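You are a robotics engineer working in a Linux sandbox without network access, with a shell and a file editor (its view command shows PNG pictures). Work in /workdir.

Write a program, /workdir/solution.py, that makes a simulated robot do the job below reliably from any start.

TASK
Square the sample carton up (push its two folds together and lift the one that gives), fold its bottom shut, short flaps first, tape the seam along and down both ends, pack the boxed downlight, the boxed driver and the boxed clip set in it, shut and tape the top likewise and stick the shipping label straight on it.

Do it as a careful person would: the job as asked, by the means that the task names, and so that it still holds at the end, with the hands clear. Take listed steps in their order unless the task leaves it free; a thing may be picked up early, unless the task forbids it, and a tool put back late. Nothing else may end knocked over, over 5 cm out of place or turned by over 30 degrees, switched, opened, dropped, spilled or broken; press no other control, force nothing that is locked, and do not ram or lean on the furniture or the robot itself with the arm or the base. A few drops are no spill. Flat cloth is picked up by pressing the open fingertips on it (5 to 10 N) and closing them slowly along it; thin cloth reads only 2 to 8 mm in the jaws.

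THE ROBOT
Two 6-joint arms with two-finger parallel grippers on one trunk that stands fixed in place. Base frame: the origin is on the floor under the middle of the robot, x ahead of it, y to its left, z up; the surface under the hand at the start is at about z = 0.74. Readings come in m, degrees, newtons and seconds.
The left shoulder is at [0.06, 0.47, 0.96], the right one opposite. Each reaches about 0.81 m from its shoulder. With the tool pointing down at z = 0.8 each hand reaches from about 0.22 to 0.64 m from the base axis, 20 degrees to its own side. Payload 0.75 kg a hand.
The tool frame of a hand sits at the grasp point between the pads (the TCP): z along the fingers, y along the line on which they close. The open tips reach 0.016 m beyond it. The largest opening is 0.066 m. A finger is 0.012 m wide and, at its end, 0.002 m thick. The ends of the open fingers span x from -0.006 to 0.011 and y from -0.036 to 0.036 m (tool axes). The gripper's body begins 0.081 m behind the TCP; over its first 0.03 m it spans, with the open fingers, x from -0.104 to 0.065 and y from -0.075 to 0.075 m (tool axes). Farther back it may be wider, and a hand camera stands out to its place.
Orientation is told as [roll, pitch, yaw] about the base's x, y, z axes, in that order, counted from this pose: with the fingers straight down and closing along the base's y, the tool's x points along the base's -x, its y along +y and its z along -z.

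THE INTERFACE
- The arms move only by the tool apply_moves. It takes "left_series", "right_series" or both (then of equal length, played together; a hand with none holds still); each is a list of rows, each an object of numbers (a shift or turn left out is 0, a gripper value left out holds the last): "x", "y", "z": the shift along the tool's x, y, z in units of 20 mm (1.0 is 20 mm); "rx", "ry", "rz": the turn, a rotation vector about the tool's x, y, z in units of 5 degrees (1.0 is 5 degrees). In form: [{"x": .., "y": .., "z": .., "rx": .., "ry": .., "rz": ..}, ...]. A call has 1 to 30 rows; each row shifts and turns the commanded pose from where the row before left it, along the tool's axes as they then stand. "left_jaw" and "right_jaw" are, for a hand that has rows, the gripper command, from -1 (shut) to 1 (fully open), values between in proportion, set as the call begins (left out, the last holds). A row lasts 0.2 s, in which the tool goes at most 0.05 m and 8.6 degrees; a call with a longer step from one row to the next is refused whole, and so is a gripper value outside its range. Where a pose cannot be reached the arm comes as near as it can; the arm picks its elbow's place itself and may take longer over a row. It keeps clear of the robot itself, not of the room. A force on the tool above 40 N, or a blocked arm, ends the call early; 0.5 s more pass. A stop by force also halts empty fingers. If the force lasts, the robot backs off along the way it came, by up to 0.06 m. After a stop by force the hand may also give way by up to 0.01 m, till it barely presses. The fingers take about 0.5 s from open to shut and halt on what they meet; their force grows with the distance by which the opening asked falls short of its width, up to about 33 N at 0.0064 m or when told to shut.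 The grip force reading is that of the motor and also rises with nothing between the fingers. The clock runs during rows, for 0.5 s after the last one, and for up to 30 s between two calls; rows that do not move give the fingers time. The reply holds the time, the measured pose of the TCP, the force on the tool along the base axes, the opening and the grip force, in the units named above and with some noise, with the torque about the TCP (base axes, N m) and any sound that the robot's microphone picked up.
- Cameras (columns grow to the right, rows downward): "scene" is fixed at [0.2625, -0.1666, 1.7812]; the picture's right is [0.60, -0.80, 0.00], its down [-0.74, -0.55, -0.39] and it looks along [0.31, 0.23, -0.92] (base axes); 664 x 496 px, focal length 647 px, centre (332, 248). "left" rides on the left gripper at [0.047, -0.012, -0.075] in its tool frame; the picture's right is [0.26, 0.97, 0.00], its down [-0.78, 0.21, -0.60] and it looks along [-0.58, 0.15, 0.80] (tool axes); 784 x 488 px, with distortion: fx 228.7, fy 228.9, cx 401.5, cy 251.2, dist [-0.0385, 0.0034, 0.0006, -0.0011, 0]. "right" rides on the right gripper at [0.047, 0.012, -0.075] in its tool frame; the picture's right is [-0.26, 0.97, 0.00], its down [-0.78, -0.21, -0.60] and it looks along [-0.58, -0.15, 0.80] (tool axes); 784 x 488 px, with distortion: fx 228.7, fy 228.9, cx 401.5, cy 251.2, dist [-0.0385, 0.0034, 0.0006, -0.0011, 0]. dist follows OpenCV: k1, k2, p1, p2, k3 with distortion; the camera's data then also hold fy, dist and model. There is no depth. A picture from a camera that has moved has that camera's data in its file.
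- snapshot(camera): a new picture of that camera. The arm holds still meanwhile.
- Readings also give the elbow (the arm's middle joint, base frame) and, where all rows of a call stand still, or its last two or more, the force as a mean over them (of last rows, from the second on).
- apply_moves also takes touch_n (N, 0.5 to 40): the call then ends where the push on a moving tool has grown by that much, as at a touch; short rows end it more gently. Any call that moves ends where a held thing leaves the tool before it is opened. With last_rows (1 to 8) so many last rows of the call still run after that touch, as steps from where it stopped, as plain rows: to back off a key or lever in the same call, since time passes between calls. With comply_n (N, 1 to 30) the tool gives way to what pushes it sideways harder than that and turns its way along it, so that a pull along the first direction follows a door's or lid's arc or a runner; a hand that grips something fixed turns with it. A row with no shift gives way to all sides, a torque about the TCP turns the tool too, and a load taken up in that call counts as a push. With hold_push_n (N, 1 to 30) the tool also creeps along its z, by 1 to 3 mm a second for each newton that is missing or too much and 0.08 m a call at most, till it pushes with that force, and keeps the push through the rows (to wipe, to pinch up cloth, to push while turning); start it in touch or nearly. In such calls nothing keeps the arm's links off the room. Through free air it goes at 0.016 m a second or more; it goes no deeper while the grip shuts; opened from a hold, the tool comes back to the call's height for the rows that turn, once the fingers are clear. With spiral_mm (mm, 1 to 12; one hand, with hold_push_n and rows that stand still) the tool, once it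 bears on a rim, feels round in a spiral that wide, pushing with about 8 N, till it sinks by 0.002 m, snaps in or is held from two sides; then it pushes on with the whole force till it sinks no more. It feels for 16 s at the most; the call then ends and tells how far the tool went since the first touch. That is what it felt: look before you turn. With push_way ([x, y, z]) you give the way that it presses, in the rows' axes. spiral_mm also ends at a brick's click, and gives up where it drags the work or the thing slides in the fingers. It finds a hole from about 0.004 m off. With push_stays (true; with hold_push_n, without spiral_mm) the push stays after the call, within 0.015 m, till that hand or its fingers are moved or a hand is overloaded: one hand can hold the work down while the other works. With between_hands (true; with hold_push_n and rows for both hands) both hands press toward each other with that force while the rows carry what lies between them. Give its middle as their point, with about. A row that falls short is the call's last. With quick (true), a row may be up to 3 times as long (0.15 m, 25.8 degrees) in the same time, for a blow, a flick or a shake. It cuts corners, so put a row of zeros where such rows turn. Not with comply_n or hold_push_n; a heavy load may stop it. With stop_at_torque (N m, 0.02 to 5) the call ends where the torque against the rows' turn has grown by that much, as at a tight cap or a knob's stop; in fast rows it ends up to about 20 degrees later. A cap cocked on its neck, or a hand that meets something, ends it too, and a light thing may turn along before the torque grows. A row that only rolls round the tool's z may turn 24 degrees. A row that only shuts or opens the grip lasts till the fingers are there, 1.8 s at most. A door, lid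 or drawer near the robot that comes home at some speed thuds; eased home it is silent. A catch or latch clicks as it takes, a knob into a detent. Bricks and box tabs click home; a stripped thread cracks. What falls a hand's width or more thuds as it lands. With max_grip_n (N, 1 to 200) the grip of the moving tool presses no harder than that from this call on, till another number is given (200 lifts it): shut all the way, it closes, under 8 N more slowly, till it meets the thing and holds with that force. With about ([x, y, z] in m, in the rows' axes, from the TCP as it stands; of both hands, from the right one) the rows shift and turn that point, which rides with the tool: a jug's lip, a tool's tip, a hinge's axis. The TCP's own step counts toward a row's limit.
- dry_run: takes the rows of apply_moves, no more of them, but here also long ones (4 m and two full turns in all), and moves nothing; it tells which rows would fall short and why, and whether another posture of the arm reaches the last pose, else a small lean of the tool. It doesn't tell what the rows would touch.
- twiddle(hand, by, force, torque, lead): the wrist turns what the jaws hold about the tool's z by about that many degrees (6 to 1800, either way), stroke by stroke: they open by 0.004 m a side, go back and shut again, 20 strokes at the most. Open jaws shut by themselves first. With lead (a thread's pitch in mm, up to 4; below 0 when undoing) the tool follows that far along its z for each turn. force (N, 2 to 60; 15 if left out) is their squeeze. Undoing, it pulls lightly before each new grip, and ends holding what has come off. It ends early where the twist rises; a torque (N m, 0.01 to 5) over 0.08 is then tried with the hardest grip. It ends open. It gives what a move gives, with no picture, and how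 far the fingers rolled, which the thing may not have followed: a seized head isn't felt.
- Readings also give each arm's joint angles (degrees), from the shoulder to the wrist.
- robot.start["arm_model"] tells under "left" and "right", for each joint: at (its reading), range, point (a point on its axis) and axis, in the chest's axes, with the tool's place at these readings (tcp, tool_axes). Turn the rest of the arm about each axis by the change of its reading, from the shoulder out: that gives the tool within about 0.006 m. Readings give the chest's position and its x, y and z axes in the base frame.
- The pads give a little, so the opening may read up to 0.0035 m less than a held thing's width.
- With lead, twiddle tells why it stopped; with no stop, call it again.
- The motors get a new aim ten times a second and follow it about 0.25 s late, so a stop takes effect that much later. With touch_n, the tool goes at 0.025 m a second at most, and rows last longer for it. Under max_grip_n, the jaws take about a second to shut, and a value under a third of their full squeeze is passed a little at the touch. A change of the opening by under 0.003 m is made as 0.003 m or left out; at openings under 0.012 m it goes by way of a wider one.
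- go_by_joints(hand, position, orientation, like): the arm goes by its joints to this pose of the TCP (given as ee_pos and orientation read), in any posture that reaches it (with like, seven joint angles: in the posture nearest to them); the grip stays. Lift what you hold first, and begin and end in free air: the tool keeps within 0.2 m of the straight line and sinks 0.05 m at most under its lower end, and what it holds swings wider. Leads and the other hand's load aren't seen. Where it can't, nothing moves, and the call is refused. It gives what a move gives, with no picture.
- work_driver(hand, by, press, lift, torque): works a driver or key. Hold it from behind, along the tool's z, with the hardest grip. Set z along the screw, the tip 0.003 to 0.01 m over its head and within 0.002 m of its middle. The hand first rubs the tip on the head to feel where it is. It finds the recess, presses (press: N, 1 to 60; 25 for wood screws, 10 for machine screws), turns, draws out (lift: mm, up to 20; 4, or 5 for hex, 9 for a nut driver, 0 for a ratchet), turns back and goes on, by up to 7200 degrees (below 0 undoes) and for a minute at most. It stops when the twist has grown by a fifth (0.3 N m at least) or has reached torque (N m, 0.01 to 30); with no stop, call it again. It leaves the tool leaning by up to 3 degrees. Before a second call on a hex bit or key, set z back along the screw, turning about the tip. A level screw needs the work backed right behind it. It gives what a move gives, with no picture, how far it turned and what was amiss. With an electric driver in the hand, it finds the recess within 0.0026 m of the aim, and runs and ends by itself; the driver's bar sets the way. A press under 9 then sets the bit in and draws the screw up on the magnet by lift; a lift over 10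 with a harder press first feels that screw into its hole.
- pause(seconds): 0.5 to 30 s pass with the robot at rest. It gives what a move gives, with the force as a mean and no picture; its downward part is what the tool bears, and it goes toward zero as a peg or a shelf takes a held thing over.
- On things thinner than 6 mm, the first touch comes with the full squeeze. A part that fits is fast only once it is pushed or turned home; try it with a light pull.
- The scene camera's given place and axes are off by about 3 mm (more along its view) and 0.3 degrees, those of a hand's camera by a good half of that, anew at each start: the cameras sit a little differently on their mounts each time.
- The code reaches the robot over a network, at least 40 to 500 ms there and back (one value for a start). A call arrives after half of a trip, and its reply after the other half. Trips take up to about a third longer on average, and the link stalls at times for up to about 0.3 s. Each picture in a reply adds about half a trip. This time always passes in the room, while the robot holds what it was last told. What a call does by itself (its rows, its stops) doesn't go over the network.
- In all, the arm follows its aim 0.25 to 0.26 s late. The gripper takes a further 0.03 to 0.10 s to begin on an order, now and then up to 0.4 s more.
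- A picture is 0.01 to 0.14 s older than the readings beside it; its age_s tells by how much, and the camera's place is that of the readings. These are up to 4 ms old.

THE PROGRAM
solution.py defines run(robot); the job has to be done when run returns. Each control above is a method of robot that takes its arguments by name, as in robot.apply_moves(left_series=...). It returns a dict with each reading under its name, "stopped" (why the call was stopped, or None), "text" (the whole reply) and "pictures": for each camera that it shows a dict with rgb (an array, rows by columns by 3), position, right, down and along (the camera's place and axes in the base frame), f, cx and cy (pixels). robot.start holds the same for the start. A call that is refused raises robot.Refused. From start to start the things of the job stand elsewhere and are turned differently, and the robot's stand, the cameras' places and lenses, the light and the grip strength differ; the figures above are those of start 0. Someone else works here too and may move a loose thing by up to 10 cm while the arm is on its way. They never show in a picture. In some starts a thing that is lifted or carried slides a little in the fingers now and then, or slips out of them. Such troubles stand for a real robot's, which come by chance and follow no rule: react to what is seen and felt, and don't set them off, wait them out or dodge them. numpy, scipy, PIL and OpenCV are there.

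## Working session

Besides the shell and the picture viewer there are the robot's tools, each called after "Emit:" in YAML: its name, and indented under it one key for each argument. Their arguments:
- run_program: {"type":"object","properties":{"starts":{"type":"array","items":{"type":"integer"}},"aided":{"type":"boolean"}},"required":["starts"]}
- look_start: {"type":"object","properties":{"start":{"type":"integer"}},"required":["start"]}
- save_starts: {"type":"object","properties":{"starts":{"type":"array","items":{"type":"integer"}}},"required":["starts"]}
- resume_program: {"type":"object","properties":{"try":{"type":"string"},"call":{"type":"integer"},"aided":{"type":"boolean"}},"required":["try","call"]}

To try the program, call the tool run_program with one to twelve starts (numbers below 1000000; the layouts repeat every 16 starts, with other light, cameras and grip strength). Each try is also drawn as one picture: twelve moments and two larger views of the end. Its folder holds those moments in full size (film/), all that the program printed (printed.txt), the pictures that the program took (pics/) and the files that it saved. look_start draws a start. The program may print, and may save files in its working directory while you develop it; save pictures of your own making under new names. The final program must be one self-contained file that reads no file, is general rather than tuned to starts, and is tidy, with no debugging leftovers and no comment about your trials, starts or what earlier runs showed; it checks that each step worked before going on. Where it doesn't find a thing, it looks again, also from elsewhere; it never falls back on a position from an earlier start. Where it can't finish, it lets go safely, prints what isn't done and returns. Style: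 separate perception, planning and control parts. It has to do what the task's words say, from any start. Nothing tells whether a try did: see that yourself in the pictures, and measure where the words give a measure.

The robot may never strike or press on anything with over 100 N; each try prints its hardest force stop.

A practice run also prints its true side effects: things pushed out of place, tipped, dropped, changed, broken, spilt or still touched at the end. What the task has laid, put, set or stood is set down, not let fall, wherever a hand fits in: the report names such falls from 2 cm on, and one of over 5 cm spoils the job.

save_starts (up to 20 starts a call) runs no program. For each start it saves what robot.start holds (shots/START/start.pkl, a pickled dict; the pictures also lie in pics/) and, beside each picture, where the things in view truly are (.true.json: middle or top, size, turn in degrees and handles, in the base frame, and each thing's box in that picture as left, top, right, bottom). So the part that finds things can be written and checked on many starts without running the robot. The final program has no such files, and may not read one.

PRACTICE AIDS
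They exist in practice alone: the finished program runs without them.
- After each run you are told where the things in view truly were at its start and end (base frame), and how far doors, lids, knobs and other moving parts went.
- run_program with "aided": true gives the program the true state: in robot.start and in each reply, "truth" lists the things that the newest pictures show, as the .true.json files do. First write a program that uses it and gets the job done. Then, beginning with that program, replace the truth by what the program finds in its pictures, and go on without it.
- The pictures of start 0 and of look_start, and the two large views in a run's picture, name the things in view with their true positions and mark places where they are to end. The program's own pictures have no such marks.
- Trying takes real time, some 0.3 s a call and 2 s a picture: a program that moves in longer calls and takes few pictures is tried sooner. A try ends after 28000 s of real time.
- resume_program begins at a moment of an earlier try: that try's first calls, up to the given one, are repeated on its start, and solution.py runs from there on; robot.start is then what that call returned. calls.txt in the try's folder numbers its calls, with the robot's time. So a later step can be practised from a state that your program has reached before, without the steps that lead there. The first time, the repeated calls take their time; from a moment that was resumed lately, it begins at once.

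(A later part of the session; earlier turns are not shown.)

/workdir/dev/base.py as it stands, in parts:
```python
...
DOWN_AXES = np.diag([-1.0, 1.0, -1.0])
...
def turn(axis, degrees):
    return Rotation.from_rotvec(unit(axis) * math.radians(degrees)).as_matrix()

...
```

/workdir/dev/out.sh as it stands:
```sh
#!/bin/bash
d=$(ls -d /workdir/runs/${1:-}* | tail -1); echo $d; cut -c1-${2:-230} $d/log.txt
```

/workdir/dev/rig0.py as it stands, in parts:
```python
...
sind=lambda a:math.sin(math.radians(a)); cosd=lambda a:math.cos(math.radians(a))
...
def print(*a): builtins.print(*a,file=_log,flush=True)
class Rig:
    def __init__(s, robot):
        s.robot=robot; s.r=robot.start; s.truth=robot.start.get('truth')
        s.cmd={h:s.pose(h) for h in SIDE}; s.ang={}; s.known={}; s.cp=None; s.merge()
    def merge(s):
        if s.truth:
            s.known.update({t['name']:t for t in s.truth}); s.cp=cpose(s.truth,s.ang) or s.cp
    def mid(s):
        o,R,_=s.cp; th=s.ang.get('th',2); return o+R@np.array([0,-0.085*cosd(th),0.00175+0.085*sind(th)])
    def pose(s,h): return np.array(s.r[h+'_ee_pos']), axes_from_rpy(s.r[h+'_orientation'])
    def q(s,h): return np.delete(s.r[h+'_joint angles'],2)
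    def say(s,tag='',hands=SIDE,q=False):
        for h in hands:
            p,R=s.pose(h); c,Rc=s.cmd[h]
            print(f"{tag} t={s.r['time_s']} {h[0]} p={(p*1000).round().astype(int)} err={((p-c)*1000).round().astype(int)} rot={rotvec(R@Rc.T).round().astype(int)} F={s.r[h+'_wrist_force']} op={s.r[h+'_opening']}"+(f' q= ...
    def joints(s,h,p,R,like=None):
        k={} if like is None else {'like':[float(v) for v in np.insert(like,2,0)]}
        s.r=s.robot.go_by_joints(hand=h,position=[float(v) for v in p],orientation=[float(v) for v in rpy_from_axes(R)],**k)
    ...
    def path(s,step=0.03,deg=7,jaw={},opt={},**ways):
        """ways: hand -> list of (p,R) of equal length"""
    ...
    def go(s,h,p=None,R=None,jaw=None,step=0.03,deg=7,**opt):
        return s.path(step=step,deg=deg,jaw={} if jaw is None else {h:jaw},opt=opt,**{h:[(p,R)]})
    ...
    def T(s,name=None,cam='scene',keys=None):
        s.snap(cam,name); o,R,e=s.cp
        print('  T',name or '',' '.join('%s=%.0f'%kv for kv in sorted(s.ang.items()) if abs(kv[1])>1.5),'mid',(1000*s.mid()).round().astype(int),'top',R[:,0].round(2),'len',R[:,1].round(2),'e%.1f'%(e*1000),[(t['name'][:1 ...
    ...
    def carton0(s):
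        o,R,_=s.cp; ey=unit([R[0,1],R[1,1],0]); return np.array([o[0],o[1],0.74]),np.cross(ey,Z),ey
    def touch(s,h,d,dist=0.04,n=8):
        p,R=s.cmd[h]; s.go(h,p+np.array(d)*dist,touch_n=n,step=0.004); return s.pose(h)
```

Emit:
resume_program:
  try: "020_start11"
  call: 17
  aided: true

```text
start 11: the program ran to its end; ended at 116 s after 37 calls; force stops 0; side effects: none; picture: runs/024_start11/film.png
truly, at the start (base frame, m): sample carton middle [0.378, 0.009, 0.742], turned -102.0 degrees; boxed downlight middle [0.495, 0.324, 0.761], turned -60.0 degrees; sample carton inside top [0.334, 0.018, 0.828], turned -102.0 degrees; boxed driver middle [0.305, 0.422, 0.756], turned 6.0 degrees; boxed clip set middle [0.321, 0.292, 0.755], turned -37.0 degrees; shipping label middle [0.66, -0.255, 0.815], turned -91.0 degrees; sample carton back wall middle [0.343, -0.158, 0.752], turned to 178.0 degrees (shut 90.0, open 0.0); sample carton back bottom flap middle [0.251, -0.138, 0.752], turned to 0.0 degrees (shut 90.0, open 0.0); sample carton left wall middle [0.385, 0.043, 0.749], turned to 2.0 degrees (shut 90.0, open 0.0); sample carton back top flap middle [0.434, -0.177, 0.752], turned to 0.0 degrees (shut 90.0, open 0.0); sample carton front bottom flap middle [0.286, 0.028, 0.742], turned to 0.0 degrees (shut 90.0, open 0.0); sample carton left bottom flap middle [0.297, 0.062, 0.749], turned to 0.0 degrees (shut 90.0, open 0.0); sample carton front top flap middle [0.469, -0.011, 0.742], turned to 0.0 degrees (shut 90.0, open 0.0); sample carton left top flap middle [0.473, 0.024, 0.749], turned to 0.0 degrees (shut 90.0, open 0.0); leaflet middle [0.727, 0.136, 0.873], turned -86.0 degrees; red tape gun middle [0.428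, -0.428, 0.769], turned -16.0 degrees
truly, at the end (base frame, m): sample carton middle [0.361, -0.128, 0.742], turned -101.0 degrees; boxed downlight middle [0.495, 0.324, 0.761], turned -60.0 degrees; sample carton inside top [0.318, -0.12, 0.828], turned -101.0 degrees; boxed driver middle [0.305, 0.422, 0.756], turned 6.0 degrees; boxed clip set middle [0.321, 0.292, 0.755], turned -37.0 degrees; shipping label middle [0.66, -0.255, 0.815], turned -91.0 degrees; sample carton back wall middle [0.332, -0.278, 0.82], turned to 153.9 degrees (shut 90.0, open 0.0); sample carton back bottom flap middle [0.24, -0.26, 0.82], turned to 0.0 degrees (shut 90.0, open 0.0); sample carton back top flap middle [0.424, -0.296, 0.82], turned to 0.0 degrees (shut 90.0, open 0.0); sample carton right bottom flap middle [0.235, -0.305, 0.779], turned to -0.0 degrees (shut 90.0, open 0.0); sample carton left wall middle [0.37, -0.085, 0.783], turned to 26.1 degrees (shut 90.0, open 0.0); sample carton left bottom flap middle [0.282, -0.067, 0.783], turned to 0.0 degrees (shut 90.0, open 0.0); sample carton left top flap middle [0.458, -0.102, 0.783], turned to 0.0 degrees (shut 90.0, open 0.0); sample carton front bottom flap middle [0.269, -0.11, 0.742], turned to 0.5 degrees (shut 90.0, open 0.0); sample carton front top flap middle [0.453, -0.146, 0.742], turned to 0.2 degrees (shut 90.0, open 0.0); red tape gun middle [0.428, -0.428, 0.769], turned -16.0 degrees
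truly, parts that move: sample carton back wall turns from 90 (shut) to 0 (open) degrees: 178 at the start, 90.5 to 178 on the way, 153.9 at the end; sample carton back bottom flap turns from 90 (shut) to 0 (open) degrees: 0 at the start, 0 to 0 on the way, 0 at the end; sample carton left wall turns from 90 (shut) to 0 (open) degrees: 2 at the start, 2 to 89.5 on the way, 26.1 at the end; sample carton back top flap turns from 90 (shut) to 0 (open) degrees: 0 at the start, 0 to 0 on the way, 0 at the end; sample carton front bottom flap turns from 90 (shut) to 0 (open) degrees: 0 at the start, 0 to 0.5 on the way, 0.5 at the end; sample carton left bottom flap turns from 90 (shut) to 0 (open) degrees: 0 at the start, 0 to 0 on the way, 0 at the end; sample carton front top flap turns from 90 (shut) to 0 (open) degrees: 0 at the start, 0 to 0.2 on the way, 0.2 at the end; sample carton left top flap turns from 90 (shut) to 0 (open) degrees: 0 at the start, 0 to 0 on the way, 0 at the end
```

```bash
cd /workdir; dev/out.sh | cut -c1-150
```

```text
/workdir/runs/024_start11
  T pre th=25 mid [371 -60 780] top [ 0.97 -0.22  0.  ] len [ 0.22  0.97 -0.  ] e0.6 
      [ -1. 123.   2.] [   3. -210.  105.] [0.3, 0.1, 1.6] [-0.4, 0.2, 2.0] base [-0. -0.  0.]
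  T a45 th=25 mid [371 -60 779] top [ 0.97 -0.23  0.  ] len [ 0.23  0.97 -0.  ] e0.5 
      [ -1. 123.   2.] [  -0. -168.  140.] [-0.6, 0.0, 0.5] [-1.0, -1.3, -2.9] base [0. 0. 0.]
  T a90 th=25 mid [371 -60 779] top [ 0.97 -0.23  0.  ] len [ 0.23  0.97 -0.  ] e0.5 
      [ -1. 123.   2.] [  1. -53. 191.] [-0.2, -0.4, 1.0] [-4.4, -5.1, -0.4] base [0. 0. 0.]
  T shift th=26 mid [ 346 -204  782] top [ 0.98 -0.2   0.01] len [0.2  0.98 0.01] e0.5 
      [  0. -24.   7.] [   0. -203.  189.] [-4.0, 4.2, 1.5] [3.2, 3.8, -0.6] base [   7. -146.    0.]
  T press th=26 mid [ 346 -204  782] top [ 0.98 -0.2   0.01] len [0.2  0.98 0.01] e0.5 
      [  1. -24.   7.] [   0. -204.  186.] [-4.0, 4.7, 1.5] [0.9, 1.2, 1.1] base [   7. -146.    0.]
  T free th=26 mid [ 347 -203  781] top [ 0.98 -0.19 -0.  ] len [0.19 0.98 0.  ] e0.4 
      [ -1.  94. 227.] [   0. -204.  185.] [0.6, 0.2, -2.6] [1.3, 1.6, 1.1] base [   6. -146.    0.]
  T a100 th=26 mid [ 347 -203  781] top [ 0.98 -0.19 -0.  ] len [0.19 0.98 0.  ] e0.4 
      [ -1.  94. 228.] [   0. -182.  180.] [0.7, -1.2, -2.4] [-2.9, -3.9, -0.4] base [   6. -146.    0.]
UNREACHABLE left [ 0.35  -0.186  0.886] []
UNREACHABLE left [ 0.35  -0.186  0.861] []
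UNREACHABLE left [ 0.35  -0.186  0.821] []
  T ltouch th=26 mid [ 347 -203  781] top [ 0.98 -0.19 -0.  ] len [0.19 0.98 0.  ] e0.4 
      [  1.  61. 159.] [ -7. -36. 181.] [-5.1, 6.6, -0.9] [1.6, 0.3, 0.1] base [-0. -0.  0.]
0.07725719328517368
UNREACHABLE left [ 0.35  -0.186  0.911] []
  T rfree th=26 mid [ 347 -203  781] top [ 0.98 -0.19 -0.  ] len [0.19 0.98 0.  ] e0.4 
      [  0.  62. 171.] [ -1. -85. 232.] [-2.5, 2.6, 1.1] [-0.4, 0.1, -2.2] base [0. 0. 0.]
  T a120 th=26 mid [ 347 -203  781] top [ 0.98 -0.19 -0.  ] len [0.19 0.98 0.  ] e0.4 
      [-119.  263.  252.] [ -0. -85. 235.] [3.7, -4.3, 1.0] [1.1, 0.5, -1.2] base [0. 0. 0.]
  T a140 th=26 mid [ 347 -203  781] top [ 0.98 -0.19 -0.  ] len [0.19 0.98 0.  ] e0.4 
      [-152.  299.  218.] [ -0. -85. 236.] [3.4, -3.3, 1.0] [0.2, 1.2, -1.1] base [0. 0. 0.]
  T a160 th=26 mid [ 347 -203  781] top [ 0.98 -0.19 -0.  ] len [0.19 0.98 0.  ] e0.4 
      [-178.  320.  170.] [ -0. -85. 236.] [3.2, -2.9, 0.4] [1.3, 0.9, -0.6] base [0. 0. 0.]
  T a172 th=26 mid [ 347 -203  781] top [ 0.98 -0.19 -0.  ] len [0.19 0.98 0.  ] e0.4 
      [-186.  325.  142.] [ -0. -85. 236.] [1.0, -0.6, 1.7] [0.4, 1.5, -1.6] base [0. 0. 0.]
  T hold th=26 mid [ 347 -203  781] top [ 0.98 -0.19 -0.  ] len [0.19 0.98 0.  ] e0.4 
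      [-189.  326.  139.] [  1. -85. 239.] [0.1, 1.2, 0.3] [0.6, 1.5, -0.7] base [0. 0. 0.]
UNREACHABLE left [ 0.379 -0.036  1.008] []
  T back th=26 mid [ 347 -203  781] top [ 0.98 -0.19 -0.  ] len [0.19 0.98 0.  ] e0.4 
      [-68. 199. 272.] [  1. -85. 239.] [-3.2, 4.9, -2.7] [-0.2, 1.3, -0.4] base [0. 0. 0.]
  T rel th=26 mid [ 347 -203  781] top [ 0.98 -0.19 -0.  ] len [0.19 0.98 0.  ] e0.4 
      [-72. 195. 241.] [  1. -85. 239.] [1.4, -1.6, 1.8] [0.2, 0.1, -0.6] base [0. 0. 0.]
```

```bash
cd /workdir; python3 - <<'E'
s=open('/workdir/dev/rig0.py').read()
s=s.replace("s.ang={}; s.known={}; s.cp=None; s.merge()\n","""s.ang={}; s.known={}; s.cp=None
        import os,pickle
        if s.r['time_s']>0:
            f='/workdir/dev/state/%s.pkl'%s.key()
            if os.path.exists(f): s.cmd,s.ang,s.known,s.cp,s.mem=pickle.load(open(f,'rb'))
            else: print('NO SAVED CMD')
        s.merge()
    mem={}
    def key(s): return '%.1f_%s'%(s.r['time_s'],'_'.join('%.3f'%v for v in list(s.r['left_ee_pos'])+list(s.r['right_ee_pos'])))
    def mark(s,tag):
        import pickle
        s.r=s.robot.apply_moves(left_series=[{}])
        pickle.dump((s.cmd,s.ang,s.known,s.cp,s.mem),open('/workdir/dev/state/%s.pkl'%s.key(),'wb')); print('MARK',tag,s.r['time_s'])
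""")
open('/workdir/dev/rig0.py','w').write(s)
E
mkdir -p dev/state
cat > dev/out.sh <<'E'
#!/bin/bash
d=$(ls -d /workdir/runs/${1:-}* | tail -1); echo $d
python3 - $d ${2:-170} <<'P'
import sys,re
d=sys.argv[1]; calls=[l.split() for l in open(d+'/calls.txt')]
for l in open(d+'/log.txt'):
    l=l.rstrip().replace('np.float64','')
    if l.startswith('MARK'):
        t=l.split()[-1]; l+=' call '+','.join(c[0] for c in calls if c[1]==t and c[3]=='apply_moves')
    l=re.sub(r'\[ +','[',re.sub(r' +',' ',l)); print(l[:int(sys.argv[2])])
P
E
cat > solution.py <<'E'
import sys; sys.path.insert(0,'/workdir/dev')
from rig0 import *
def run(robot):
    g=Rig(robot); D=DOWN_AXES
    tip=np.array([0,0,0.015]); up=np.array([0,0.033,0.015])
    o,ex,ey=g.carton0(); F=np.column_stack([ex,ey,Z])
    def P(y,z,t,x=0,tip=tip,Q=D): R=F@turn(X,t)@Q; return (o+ex*x+ey*y+Z*z-R@tip,R)
    tz=lambda h,tip=tip:((g.pose(h)[0]+g.pose(h)[1]@tip-o)@F)
    def rep(n): g.T(n); print('     ',(1000*tz('left')).round(),(1000*tz('right',up)).round(),g.r['left_wrist_force'],g.r['right_wrist_force'],'base',(1000*(g.carton0()[0]-o)@F).round())
    tl,tr=-29,8
    g.path(jaw={'left':-1,'right':-1},left=[P(0.132,0.15,tl),P(0.132,0.025,tl)],right=[P(-0.31,0.15,tr),P(-0.312,0.025,tr)])
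    g.touch('left',-Z); zl=tz('left')[2]
    g.touch('right',-Z); zr=tz('right')[2]
    g.path(step=0.004,left=[P(0.132,zl+0.006,tl),P(0.116,zl+0.003,tl),P(0.114,zl-0.002,tl)],right=[P(-0.312,zr+0.008,tr)]*3)
    g.path(step=0.004,left=[P(0.112,zl-0.002,tl,-0.005)]*2,right=[P(-0.305,zr+0.005,tr),P(-0.284,zr+0.005,tr)])
    g.path(step=0.004,left=[P(0.108,zl-0.002,tl,-0.008),P(0.098,zl-0.002,tl,-0.012)],right=[P(-0.28,0.04,tr),P(-0.264,0.04,tr)]); rep('b')
    def C(a,h,d,t): return P(-0.12-0.17*cosd(a)-0.0035*sind(a)-0.002-h*math.tan(math.radians(20-t))+d, 0.0035+0.17*sind(a)+0.0035-h,t)
    g.path(step=0.006,left=[P(0.105,zl-0.002,tl,-0.008),P(0.112,zl-0.002,tl,-0.005)],right=[C(20,0.002,0.028,8),C(30,0.003,0.02,6)])
    g.path(step=0.006,left=[P(0.116,zl-0.002,-34,-0.003),P(0.118,zl-0.002,-38),P(0.118,zl-0.002,-42),P(0.118,zl-0.002,-45),P(0.118,zl-0.002,-45)],right=[C(40,0.006,0.016,4),C(50,0.009,0.014,2),C(60,0.011,0.012,0),C(70,0.013,0.012,0),C(80,0.014,0.012,0)]); rep('d')
    g.path(step=0.01,right=[C(a,0.016,0,0) for a in (70,60,50,40,30,20)]+[C(15,0.016,-0.01,0),C(15,-0.04,-0.015,0)]); rep('g')
    g.mark('sprung')
    o,ex,ey=g.carton0(); F=np.column_stack([ex,ey,Z]); th=g.ang['th']
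    def V(a,dy=0,dz=0,s=0): return P(s-0.12-0.17*cosd(a)-0.0035*sind(a)+0.062+0.0226*min(cosd(a)/sind(a),0.364)+dy,0.007+0.17*sind(a)+dz,20,tip=up)
    g.path(jaw={'right':1},right=[V(th,-0.012,0.04),V(th,-0.012,0.003)]); rep('pre')
    g.path(step=0.008,right=[V(a,0.006,0.010) for a in (th,35,45)]); rep('a45')
    g.path(step=0.008,right=[V(a,0.006,0.010-(a-45)*0.0002) for a in (55,65,75,85,90)]); rep('a90')
    s=-0.10
    g.path(step=0.01,left=[P(0.124,0.008,-45),P(0.120+s,0.008,-45)],right=[V(90,0,0.002),V(90,0,0.002,s)]); rep('shift')
    g.path(step=0.003,right=[V(90,0,-0.005,s)]); rep('press'); g.mark('vhold')
    g.path(step=0.02,left=[P(0.2+s,0.03,-45),P(0.24+s,0.23,-30)]); rep('free')
    if g.ang['th']<80: return
    g.path(step=0.004,right=[V(100,0,-0.005,s)]); rep('a100')
    o,ex,ey=g.carton0(); F=np.column_stack([ex,ey,Z]); th=g.ang['th']
    Q=turn(Z,-90)@D
    def Lp(a,dz=0): return P(0.12-0.03-0.17*cosd(a),0.007+0.17*sind(a)+dz,-20,Q=Q)
    g.path(jaw={'left':1},left=[Lp(th,0.05),Lp(th,0.025)]); g.touch('left',-Z); rep('ltouch'); dz=tz('left')[2]-0.007-0.17*sind(th); print(dz)
    g.path(left=[Lp(th,dz-0.003)]); g.go('right',g.cmd['right'][0]+np.array([0,-0.05,0.06])); rep('rfree'); g.mark('lhold')
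    for a in (120,140,160,172):
        g.path(step=0.008,left=[Lp(b,dz-0.002) for b in (a-10,a)]); rep('a%d'%a)
    g.r=robot.pause(seconds=30); rep('hold')
    g.path(step=0.01,left=[Lp(b,dz-0.001) for b in range(165,89,-5)]); rep('back')
    g.path(step=0.01,left=[Lp(90,0.04)]); rep('rel'); g.mark('square')
E
```

```text
(no output)
```

Emit:
run_program:
  starts: [11]
  aided: true

```text
start 11: the program ran to its end; ended at 53 s after 26 calls; force stops 0; side effects: none; picture: runs/025_start11/film.png
truly, at the start (base frame, m): sample carton middle [0.378, 0.009, 0.742], turned -102.0 degrees; boxed downlight middle [0.495, 0.324, 0.761], turned -60.0 degrees; sample carton inside top [0.334, 0.018, 0.828], turned -102.0 degrees; boxed driver middle [0.305, 0.422, 0.756], turned 6.0 degrees; boxed clip set middle [0.321, 0.292, 0.755], turned -37.0 degrees; shipping label middle [0.66, -0.255, 0.815], turned -91.0 degrees; sample carton back wall middle [0.343, -0.158, 0.752], turned to 178.0 degrees (shut 90.0, open 0.0); sample carton back bottom flap middle [0.251, -0.138, 0.752], turned to 0.0 degrees (shut 90.0, open 0.0); sample carton left wall middle [0.385, 0.043, 0.749], turned to 2.0 degrees (shut 90.0, open 0.0); sample carton back top flap middle [0.434, -0.177, 0.752], turned to 0.0 degrees (shut 90.0, open 0.0); sample carton front bottom flap middle [0.286, 0.028, 0.742], turned to 0.0 degrees (shut 90.0, open 0.0); sample carton left bottom flap middle [0.297, 0.062, 0.749], turned to 0.0 degrees (shut 90.0, open 0.0); sample carton front top flap middle [0.469, -0.011, 0.742], turned to 0.0 degrees (shut 90.0, open 0.0); sample carton left top flap middle [0.473, 0.024, 0.749], turned to 0.0 degrees (shut 90.0,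 open 0.0); leaflet middle [0.727, 0.136, 0.873], turned -86.0 degrees; red tape gun middle [0.428, -0.428, 0.769], turned -16.0 degrees
truly, at the end (base frame, m): sample carton middle [0.359, -0.096, 0.742], turned -104.0 degrees; boxed downlight middle [0.495, 0.324, 0.761], turned -60.0 degrees; sample carton inside top [0.316, -0.085, 0.828], turned -104.0 degrees; boxed driver middle [0.305, 0.422, 0.756], turned 6.0 degrees; boxed clip set middle [0.321, 0.292, 0.755], turned -37.0 degrees; shipping label middle [0.66, -0.255, 0.815], turned -91.0 degrees; sample carton back wall middle [0.317, -0.259, 0.769], turned to 172.1 degrees (shut 90.0, open 0.0); sample carton back top flap middle [0.408, -0.283, 0.769], turned to 0.0 degrees (shut 90.0, open 0.0); sample carton back bottom flap middle [0.226, -0.236, 0.769], turned to 0.0 degrees (shut 90.0, open 0.0); sample carton left wall middle [0.368, -0.061, 0.757], turned to 7.9 degrees (shut 90.0, open 0.0); sample carton front top flap middle [0.45, -0.12, 0.742], turned to 0.1 degrees (shut 90.0, open 0.0); sample carton front bottom flap middle [0.268, -0.073, 0.742], turned to 0.1 degrees (shut 90.0, open 0.0); sample carton left top flap middle [0.455, -0.084, 0.757], turned to 0.0 degrees (shut 90.0, open 0.0); sample carton left bottom flap middle [0.281, -0.039, 0.757], turned to 0.0 degrees (shut 90.0, open 0.0); red tape gun middle [0.429, -0.432, 0.769], turned -16.0 degrees; leaflet middle [0.727, 0.136, 0.873], turned -86.0 degrees
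truly, parts that move: sample carton back wall turns from 90 (shut) to 0 (open) degrees: 178 at the start, 98.9 to 178 on the way, 172.1 at the end; sample carton back bottom flap turns from 90 (shut) to 0 (open) degrees: 0 at the start, 0 to 0 on the way, 0 at the end; sample carton left wall turns from 90 (shut) to 0 (open) degrees: 2 at the start, 2 to 81.1 on the way, 7.9 at the end; sample carton back top flap turns from 90 (shut) to 0 (open) degrees: 0 at the start, 0 to 0 on the way, 0 at the end; sample carton front bottom flap turns from 90 (shut) to 0 (open) degrees: 0 at the start, 0 to 0.1 on the way, 0.1 at the end; sample carton left bottom flap turns from 90 (shut) to 0 (open) degrees: 0 at the start, 0 to 0 on the way, 0 at the end; sample carton front top flap turns from 90 (shut) to 0 (open) degrees: 0 at the start, 0 to 0.1 on the way, 0.1 at the end; sample carton left top flap turns from 90 (shut) to 0 (open) degrees: 0 at the start, 0 to 0 on the way, 0 at the end
```

```bash
cd /workdir; dev/out.sh
```

```text
/workdir/runs/025_start11
 T b th=10 mid [365 -74 759] top [0.97 -0.23 -0. ] len [0.23 0.97 0. ] e0.5
 [7. 123. 4.] [5. -259. 35.] [2.3, 15.3, 12.1] [-9.9, -25.6, 4.6] base [6. 0. 0.]
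 T d th=81 mid [385 2 828] top [0.97 -0.23 -0. ] len [0.23 0.97 0.01] e0.5
 [11. 132. 2.] [10. -115. 173.] [-0.4, 9.6, 3.1] [-3.1, -7.7, 12.3] base [9. 9. 0.]
 T g th=14 mid [362 -77 763] top [0.98 -0.22 -0. ] len [0.22 0.98 -0. ] e0.4
 [4. 118. 3.] [-2. -254. 84.] [-0.2, 0.8, 1.8] [1.0, -0.2, -4.2] base [4. -5. 0.]
MARK sprung 33.0 call 13
 T pre th=7 mid [362 -79 754] top [0.98 -0.22 -0. ] len [0.22 0.98 -0. ] e0.5
 [-2. 122. 3.] [2. -218. 54.] [-1.0, 1.0, 2.2] [0.2, 0.0, 2.0] base [-0. -0. 0.]
 T a45 th=7 mid [362 -80 753] top [0.97 -0.22 -0. ] len [0.22 0.97 -0. ] e0.5
 [-2. 122. 3.] [-2. -167. 128.] [0.5, 1.5, 2.0] [-0.1, -0.8, -3.6] base [0. -0. 0.]
 T a90 th=7 mid [362 -80 753] top [0.98 -0.22 -0. ] len [0.22 0.98 -0. ] e0.5
 [-2. 122. 2.] [0. -54. 177.] [0.0, 1.5, 3.3] [-2.8, -3.9, -0.1] base [0. -1. 0.]
 T shift th=8 mid [338 -178 756] top [0.97 -0.25 -0. ] len [0.25 0.97 0.02] e0.4
 [0. 21. 10.] [-0. -154. 175.] [-3.6, 4.2, 1.9] [4.3, 2.3, -0.8] base [1. -101. 0.]
 T press th=8 mid [338 -178 756] top [0.97 -0.25 -0. ] len [0.25 0.97 0.02] e0.4
 [1. 20. 10.] [-0. -154. 173.] [-4.9, 3.4, 2.0] [2.0, 2.2, 1.1] base [1. -102. 0.]
MARK vhold 48.9 call 24
 T free th=8 mid [338 -178 755] top [0.97 -0.25 -0. ] len [0.25 0.97 -0. ] e0.4
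 [-1. 141. 219.] [-0. -155. 172.] [1.0, -0.1, -2.3] [-0.1, 1.6, 0.4] base [1. -102. 0.]
```

```bash
cd /workdir; echo ------; cat solution.py; echo ------; cat dev/rig0.py
```

```text
------
import sys; sys.path.insert(0,'/workdir/dev')
from rig0 import *
def run(robot):
    g=Rig(robot); D=DOWN_AXES
    tip=np.array([0,0,0.015]); up=np.array([0,0.033,0.015])
    o,ex,ey=g.carton0(); F=np.column_stack([ex,ey,Z])
    def P(y,z,t,x=0,tip=tip,Q=D): R=F@turn(X,t)@Q; return (o+ex*x+ey*y+Z*z-R@tip,R)
    tz=lambda h,tip=tip:((g.pose(h)[0]+g.pose(h)[1]@tip-o)@F)
    def rep(n): g.T(n); print('     ',(1000*tz('left')).round(),(1000*tz('right',up)).round(),g.r['left_wrist_force'],g.r['right_wrist_force'],'base',(1000*(g.carton0()[0]-o)@F).round())
    tl,tr=-29,8
    g.path(jaw={'left':-1,'right':-1},left=[P(0.132,0.15,tl),P(0.132,0.025,tl)],right=[P(-0.31,0.15,tr),P(-0.312,0.025,tr)])
    g.touch('left',-Z); zl=tz('left')[2]
    g.touch('right',-Z); zr=tz('right')[2]
    g.path(step=0.004,left=[P(0.132,zl+0.006,tl),P(0.116,zl+0.003,tl),P(0.114,zl-0.002,tl)],right=[P(-0.312,zr+0.008,tr)]*3)
    g.path(step=0.004,left=[P(0.112,zl-0.002,tl,-0.005)]*2,right=[P(-0.305,zr+0.005,tr),P(-0.284,zr+0.005,tr)])
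    g.path(step=0.004,left=[P(0.108,zl-0.002,tl,-0.008),P(0.098,zl-0.002,tl,-0.012)],right=[P(-0.28,0.04,tr),P(-0.264,0.04,tr)]); rep('b')
    def C(a,h,d,t): return P(-0.12-0.17*cosd(a)-0.0035*sind(a)-0.002-h*math.tan(math.radians(20-t))+d, 0.0035+0.17*sind(a)+0.0035-h,t)
    g.path(step=0.006,left=[P(0.105,zl-0.002,tl,-0.008),P(0.112,zl-0.002,tl,-0.005)],right=[C(20,0.002,0.028,8),C(30,0.003,0.02,6)])
    g.path(step=0.006,left=[P(0.116,zl-0.002,-34,-0.003),P(0.118,zl-0.002,-38),P(0.118,zl-0.002,-42),P(0.118,zl-0.002,-45),P(0.118,zl-0.002,-45)],right=[C(40,0.006,0.016,4),C(50,0.009,0.014,2),C(60,0.011,0.012,0),C(70,0.013,0.012,0),C(80,0.014,0.012,0)]); rep('d')
    g.path(step=0.01,right=[C(a,0.016,0,0) for a in (70,60,50,40,30,20)]+[C(15,0.016,-0.01,0),C(15,-0.04,-0.015,0)]); rep('g')
    g.mark('sprung')
    o,ex,ey=g.carton0(); F=np.column_stack([ex,ey,Z]); th=g.ang['th']
    def V(a,dy=0,dz=0,s=0): return P(s-0.12-0.17*cosd(a)-0.0035*sind(a)+0.062+0.0226*min(cosd(a)/sind(a),0.364)+dy,0.007+0.17*sind(a)+dz,20,tip=up)
    g.path(jaw={'right':1},right=[V(th,-0.012,0.04),V(th,-0.012,0.003)]); rep('pre')
    g.path(step=0.008,right=[V(a,0.006,0.010) for a in (th,35,45)]); rep('a45')
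    g.path(step=0.008,right=[V(a,0.006,0.010-(a-45)*0.0002) for a in (55,65,75,85,90)]); rep('a90')
    s=-0.10
    g.path(step=0.01,left=[P(0.124,0.008,-45),P(0.120+s,0.008,-45)],right=[V(90,0,0.002),V(90,0,0.002,s)]); rep('shift')
    g.path(step=0.003,right=[V(90,0,-0.005,s)]); rep('press'); g.mark('vhold')
    g.path(step=0.02,left=[P(0.2+s,0.03,-45),P(0.24+s,0.23,-30)]); rep('free')
    if g.ang['th']<80: return
    g.path(step=0.004,right=[V(100,0,-0.005,s)]); rep('a100')
    o,ex,ey=g.carton0(); F=np.column_stack([ex,ey,Z]); th=g.ang['th']
    Q=turn(Z,-90)@D
    def Lp(a,dz=0): return P(0.12-0.03-0.17*cosd(a),0.007+0.17*sind(a)+dz,-20,Q=Q)
    g.path(jaw={'left':1},left=[Lp(th,0.05),Lp(th,0.025)]); g.touch('left',-Z); rep('ltouch'); dz=tz('left')[2]-0.007-0.17*sind(th); print(dz)
    g.path(left=[Lp(th,dz-0.003)]); g.go('right',g.cmd['right'][0]+np.array([0,-0.05,0.06])); rep('rfree'); g.mark('lhold')
    for a in (120,140,160,172):
        g.path(step=0.008,left=[Lp(b,dz-0.002) for b in (a-10,a)]); rep('a%d'%a)
    g.r=robot.pause(seconds=30); rep('hold')
    g.path(step=0.01,left=[Lp(b,dz-0.001) for b in range(165,89,-5)]); rep('back')
    g.path(step=0.01,left=[Lp(90,0.04)]); rep('rel'); g.mark('square')
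------
from base import *
from PIL import Image
from cmodel import cpose
sind=lambda a:math.sin(math.radians(a)); cosd=lambda a:math.cos(math.radians(a))
import builtins
_log=open('log.txt','a')
def print(*a): builtins.print(*a,file=_log,flush=True)
class Rig:
    def __init__(s, robot):
        s.robot=robot; s.r=robot.start; s.truth=robot.start.get('truth')
        s.cmd={h:s.pose(h) for h in SIDE}; s.ang={}; s.known={}; s.cp=None
        import os,pickle
        if s.r['time_s']>0:
            f='/workdir/dev/state/%s.pkl'%s.key()
            if os.path.exists(f): s.cmd,s.ang,s.known,s.cp,s.mem=pickle.load(open(f,'rb'))
            else: print('NO SAVED CMD')
        s.merge()
    mem={}
    def key(s): return '%.1f_%s'%(s.r['time_s'],'_'.join('%.3f'%v for v in list(s.r['left_ee_pos'])+list(s.r['right_ee_pos'])))
    def mark(s,tag):
        import pickle
        s.r=s.robot.apply_moves(left_series=[{}])
        pickle.dump((s.cmd,s.ang,s.known,s.cp,s.mem),open('/workdir/dev/state/%s.pkl'%s.key(),'wb')); print('MARK',tag,s.r['time_s'])
    def merge(s):
        if s.truth:
            s.known.update({t['name']:t for t in s.truth}); s.cp=cpose(s.truth,s.ang) or s.cp
    def mid(s):
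        o,R,_=s.cp; th=s.ang.get('th',2); return o+R@np.array([0,-0.085*cosd(th),0.00175+0.085*sind(th)])
    def pose(s,h): return np.array(s.r[h+'_ee_pos']), axes_from_rpy(s.r[h+'_orientation'])
    def q(s,h): return np.delete(s.r[h+'_joint angles'],2)
    def say(s,tag='',hands=SIDE,q=False):
        for h in hands:
            p,R=s.pose(h); c,Rc=s.cmd[h]
            print(f"{tag} t={s.r['time_s']} {h[0]} p={(p*1000).round().astype(int)} err={((p-c)*1000).round().astype(int)} rot={rotvec(R@Rc.T).round().astype(int)} F={s.r[h+'_wrist_force']} op={s.r[h+'_opening']}"+(f' q={s.q(h).round().astype(int)}' if q else ''), [ (k,v) for k,v in s.r.items() if 'sound' in k or 'heard' in k or 'short' in k] or '')
    def joints(s,h,p,R,like=None):
        k={} if like is None else {'like':[float(v) for v in np.insert(like,2,0)]}
        s.r=s.robot.go_by_joints(hand=h,position=[float(v) for v in p],orientation=[float(v) for v in rpy_from_axes(R)],**k)
        s.cmd[h]=(np.array(p,float),R)
    def rows(s,h,poses):
        p,R=s.cmd[h]; out=[]
        for p2,R2 in poses:
            d=R.T@(p2-p)/0.02; w=rotvec(R.T@R2)/5
            out.append(dict(zip(('x','y','z','rx','ry','rz'),map(float,(*d,*w)))))
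            p,R=p2,R2
        s.cmd[h]=(p,R); return out
    def path(s,step=0.03,deg=7,jaw={},opt={},**ways):
        """ways: hand -> list of (p,R) of equal length"""
        n=len(next(iter(ways.values()))); dense={h:[] for h in ways}; last={h:s.cmd[h] for h in ways}
        for i in range(n):
            tgt={h:(np.array(w[i][0],float) if w[i][0] is not None else last[h][0], w[i][1] if w[i][1] is not None else last[h][1]) for h,w in ways.items()}
            k=max(max(math.ceil(np.linalg.norm(tgt[h][0]-last[h][0])/step),math.ceil(np.linalg.norm(rotvec(tgt[h][1]@last[h][1].T))/deg),1) for h in ways)
            for h in ways:
                p,R=last[h]; w=Rotation.from_matrix(tgt[h][1]@R.T).as_rotvec()
                dense[h]+=[(p+(tgt[h][0]-p)*j/k,Rotation.from_rotvec(w*j/k).as_matrix()@R) for j in range(1,k+1)]
            last=tgt
            for h in ways: s.check(h,*tgt[h])
        N=len(next(iter(dense.values())))
        for a in range(0,N,30):
            before=dict(s.cmd)
            k={h+'_series':s.rows(h,dense[h][a:a+30]) for h in ways}
            k.update({h+'_jaw':v for h,v in jaw.items()})
            s.r=s.robot.apply_moves(**k,**opt)
            if s.r['stopped']:
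                if 'as much as was asked' not in s.r['stopped']: print('STOPPED',s.r['stopped'])
                for h in ways:
                    pts=[before[h]]+dense[h][a:a+30]; m=s.pose(h)[0]; best=None
                    for (p,R),(p2,R2) in zip(pts,pts[1:]):
                        d=p2-p; t=np.clip((m-p)@d/max(d@d,1e-12),0,1); e=np.linalg.norm(p+t*d-m)
                        if best is None or e<best[0]: best=(e,p+t*d,R2 if t>.5 else R)
                    s.cmd[h]=s.pose(h) if 'now the measured' in s.r['stopped'] else best[1:]
                return False
        return True
    def go(s,h,p=None,R=None,jaw=None,step=0.03,deg=7,**opt):
        return s.path(step=step,deg=deg,jaw={} if jaw is None else {h:jaw},opt=opt,**{h:[(p,R)]})
    def grip(s,h,jaw,n=3,**opt):
        s.r=s.robot.apply_moves(**{h+'_series':[{}]*n,h+'_jaw':jaw},**opt)
    def snap(s,cam,name=None):
        r=s.robot.snapshot(camera=cam); s.truth=r.get('truth'); s.merge(); pic=r['pictures'][cam]
        if name:
            Image.fromarray(np.asarray(pic['rgb']).astype('uint8')).save(name+'.png')
            import pickle; pickle.dump((pic,{k:v for k,v in s.r.items() if k!='pictures'},s.truth),open(name+'.pkl','wb'))
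        return pic
    def show_truth(s,key='carton'):
        for t in s.truth or []:
            if key in t['name']: print('   T',t['name'].replace('sample carton ',''),t.get('centre',t.get('top')),{k:t[k] for k in ('now','yaw','tilt','axis') if k in t})
    def check(s,h,p,R):
        sols=[q for q in ik(h,np.array(p,float),R) if margin(q)>1]
        if not sols: print('UNREACHABLE',h,np.round(p,3),[q.round(0) for q in ik(h,np.array(p,float),R)])
        return bool(sols)
    def T(s,name=None,cam='scene',keys=None):
        s.snap(cam,name); o,R,e=s.cp
        print('  T',name or '',' '.join('%s=%.0f'%kv for kv in sorted(s.ang.items()) if abs(kv[1])>1.5),'mid',(1000*s.mid()).round().astype(int),'top',R[:,0].round(2),'len',R[:,1].round(2),'e%.1f'%(e*1000),[(t['name'][:12],t.get('centre'),t.get('yaw'),t.get('tilt')) for t in s.truth if keys and any(k in t['name'] for k in keys)] or '')
    def thing(s,name): return s.known.get(name)
    def carton0(s):
        o,R,_=s.cp; ey=unit([R[0,1],R[1,1],0]); return np.array([o[0],o[1],0.74]),np.cross(ey,Z),ey
    def touch(s,h,d,dist=0.04,n=8):
        p,R=s.cmd[h]; s.go(h,p+np.array(d)*dist,touch_n=n,step=0.004); return s.pose(h)
```

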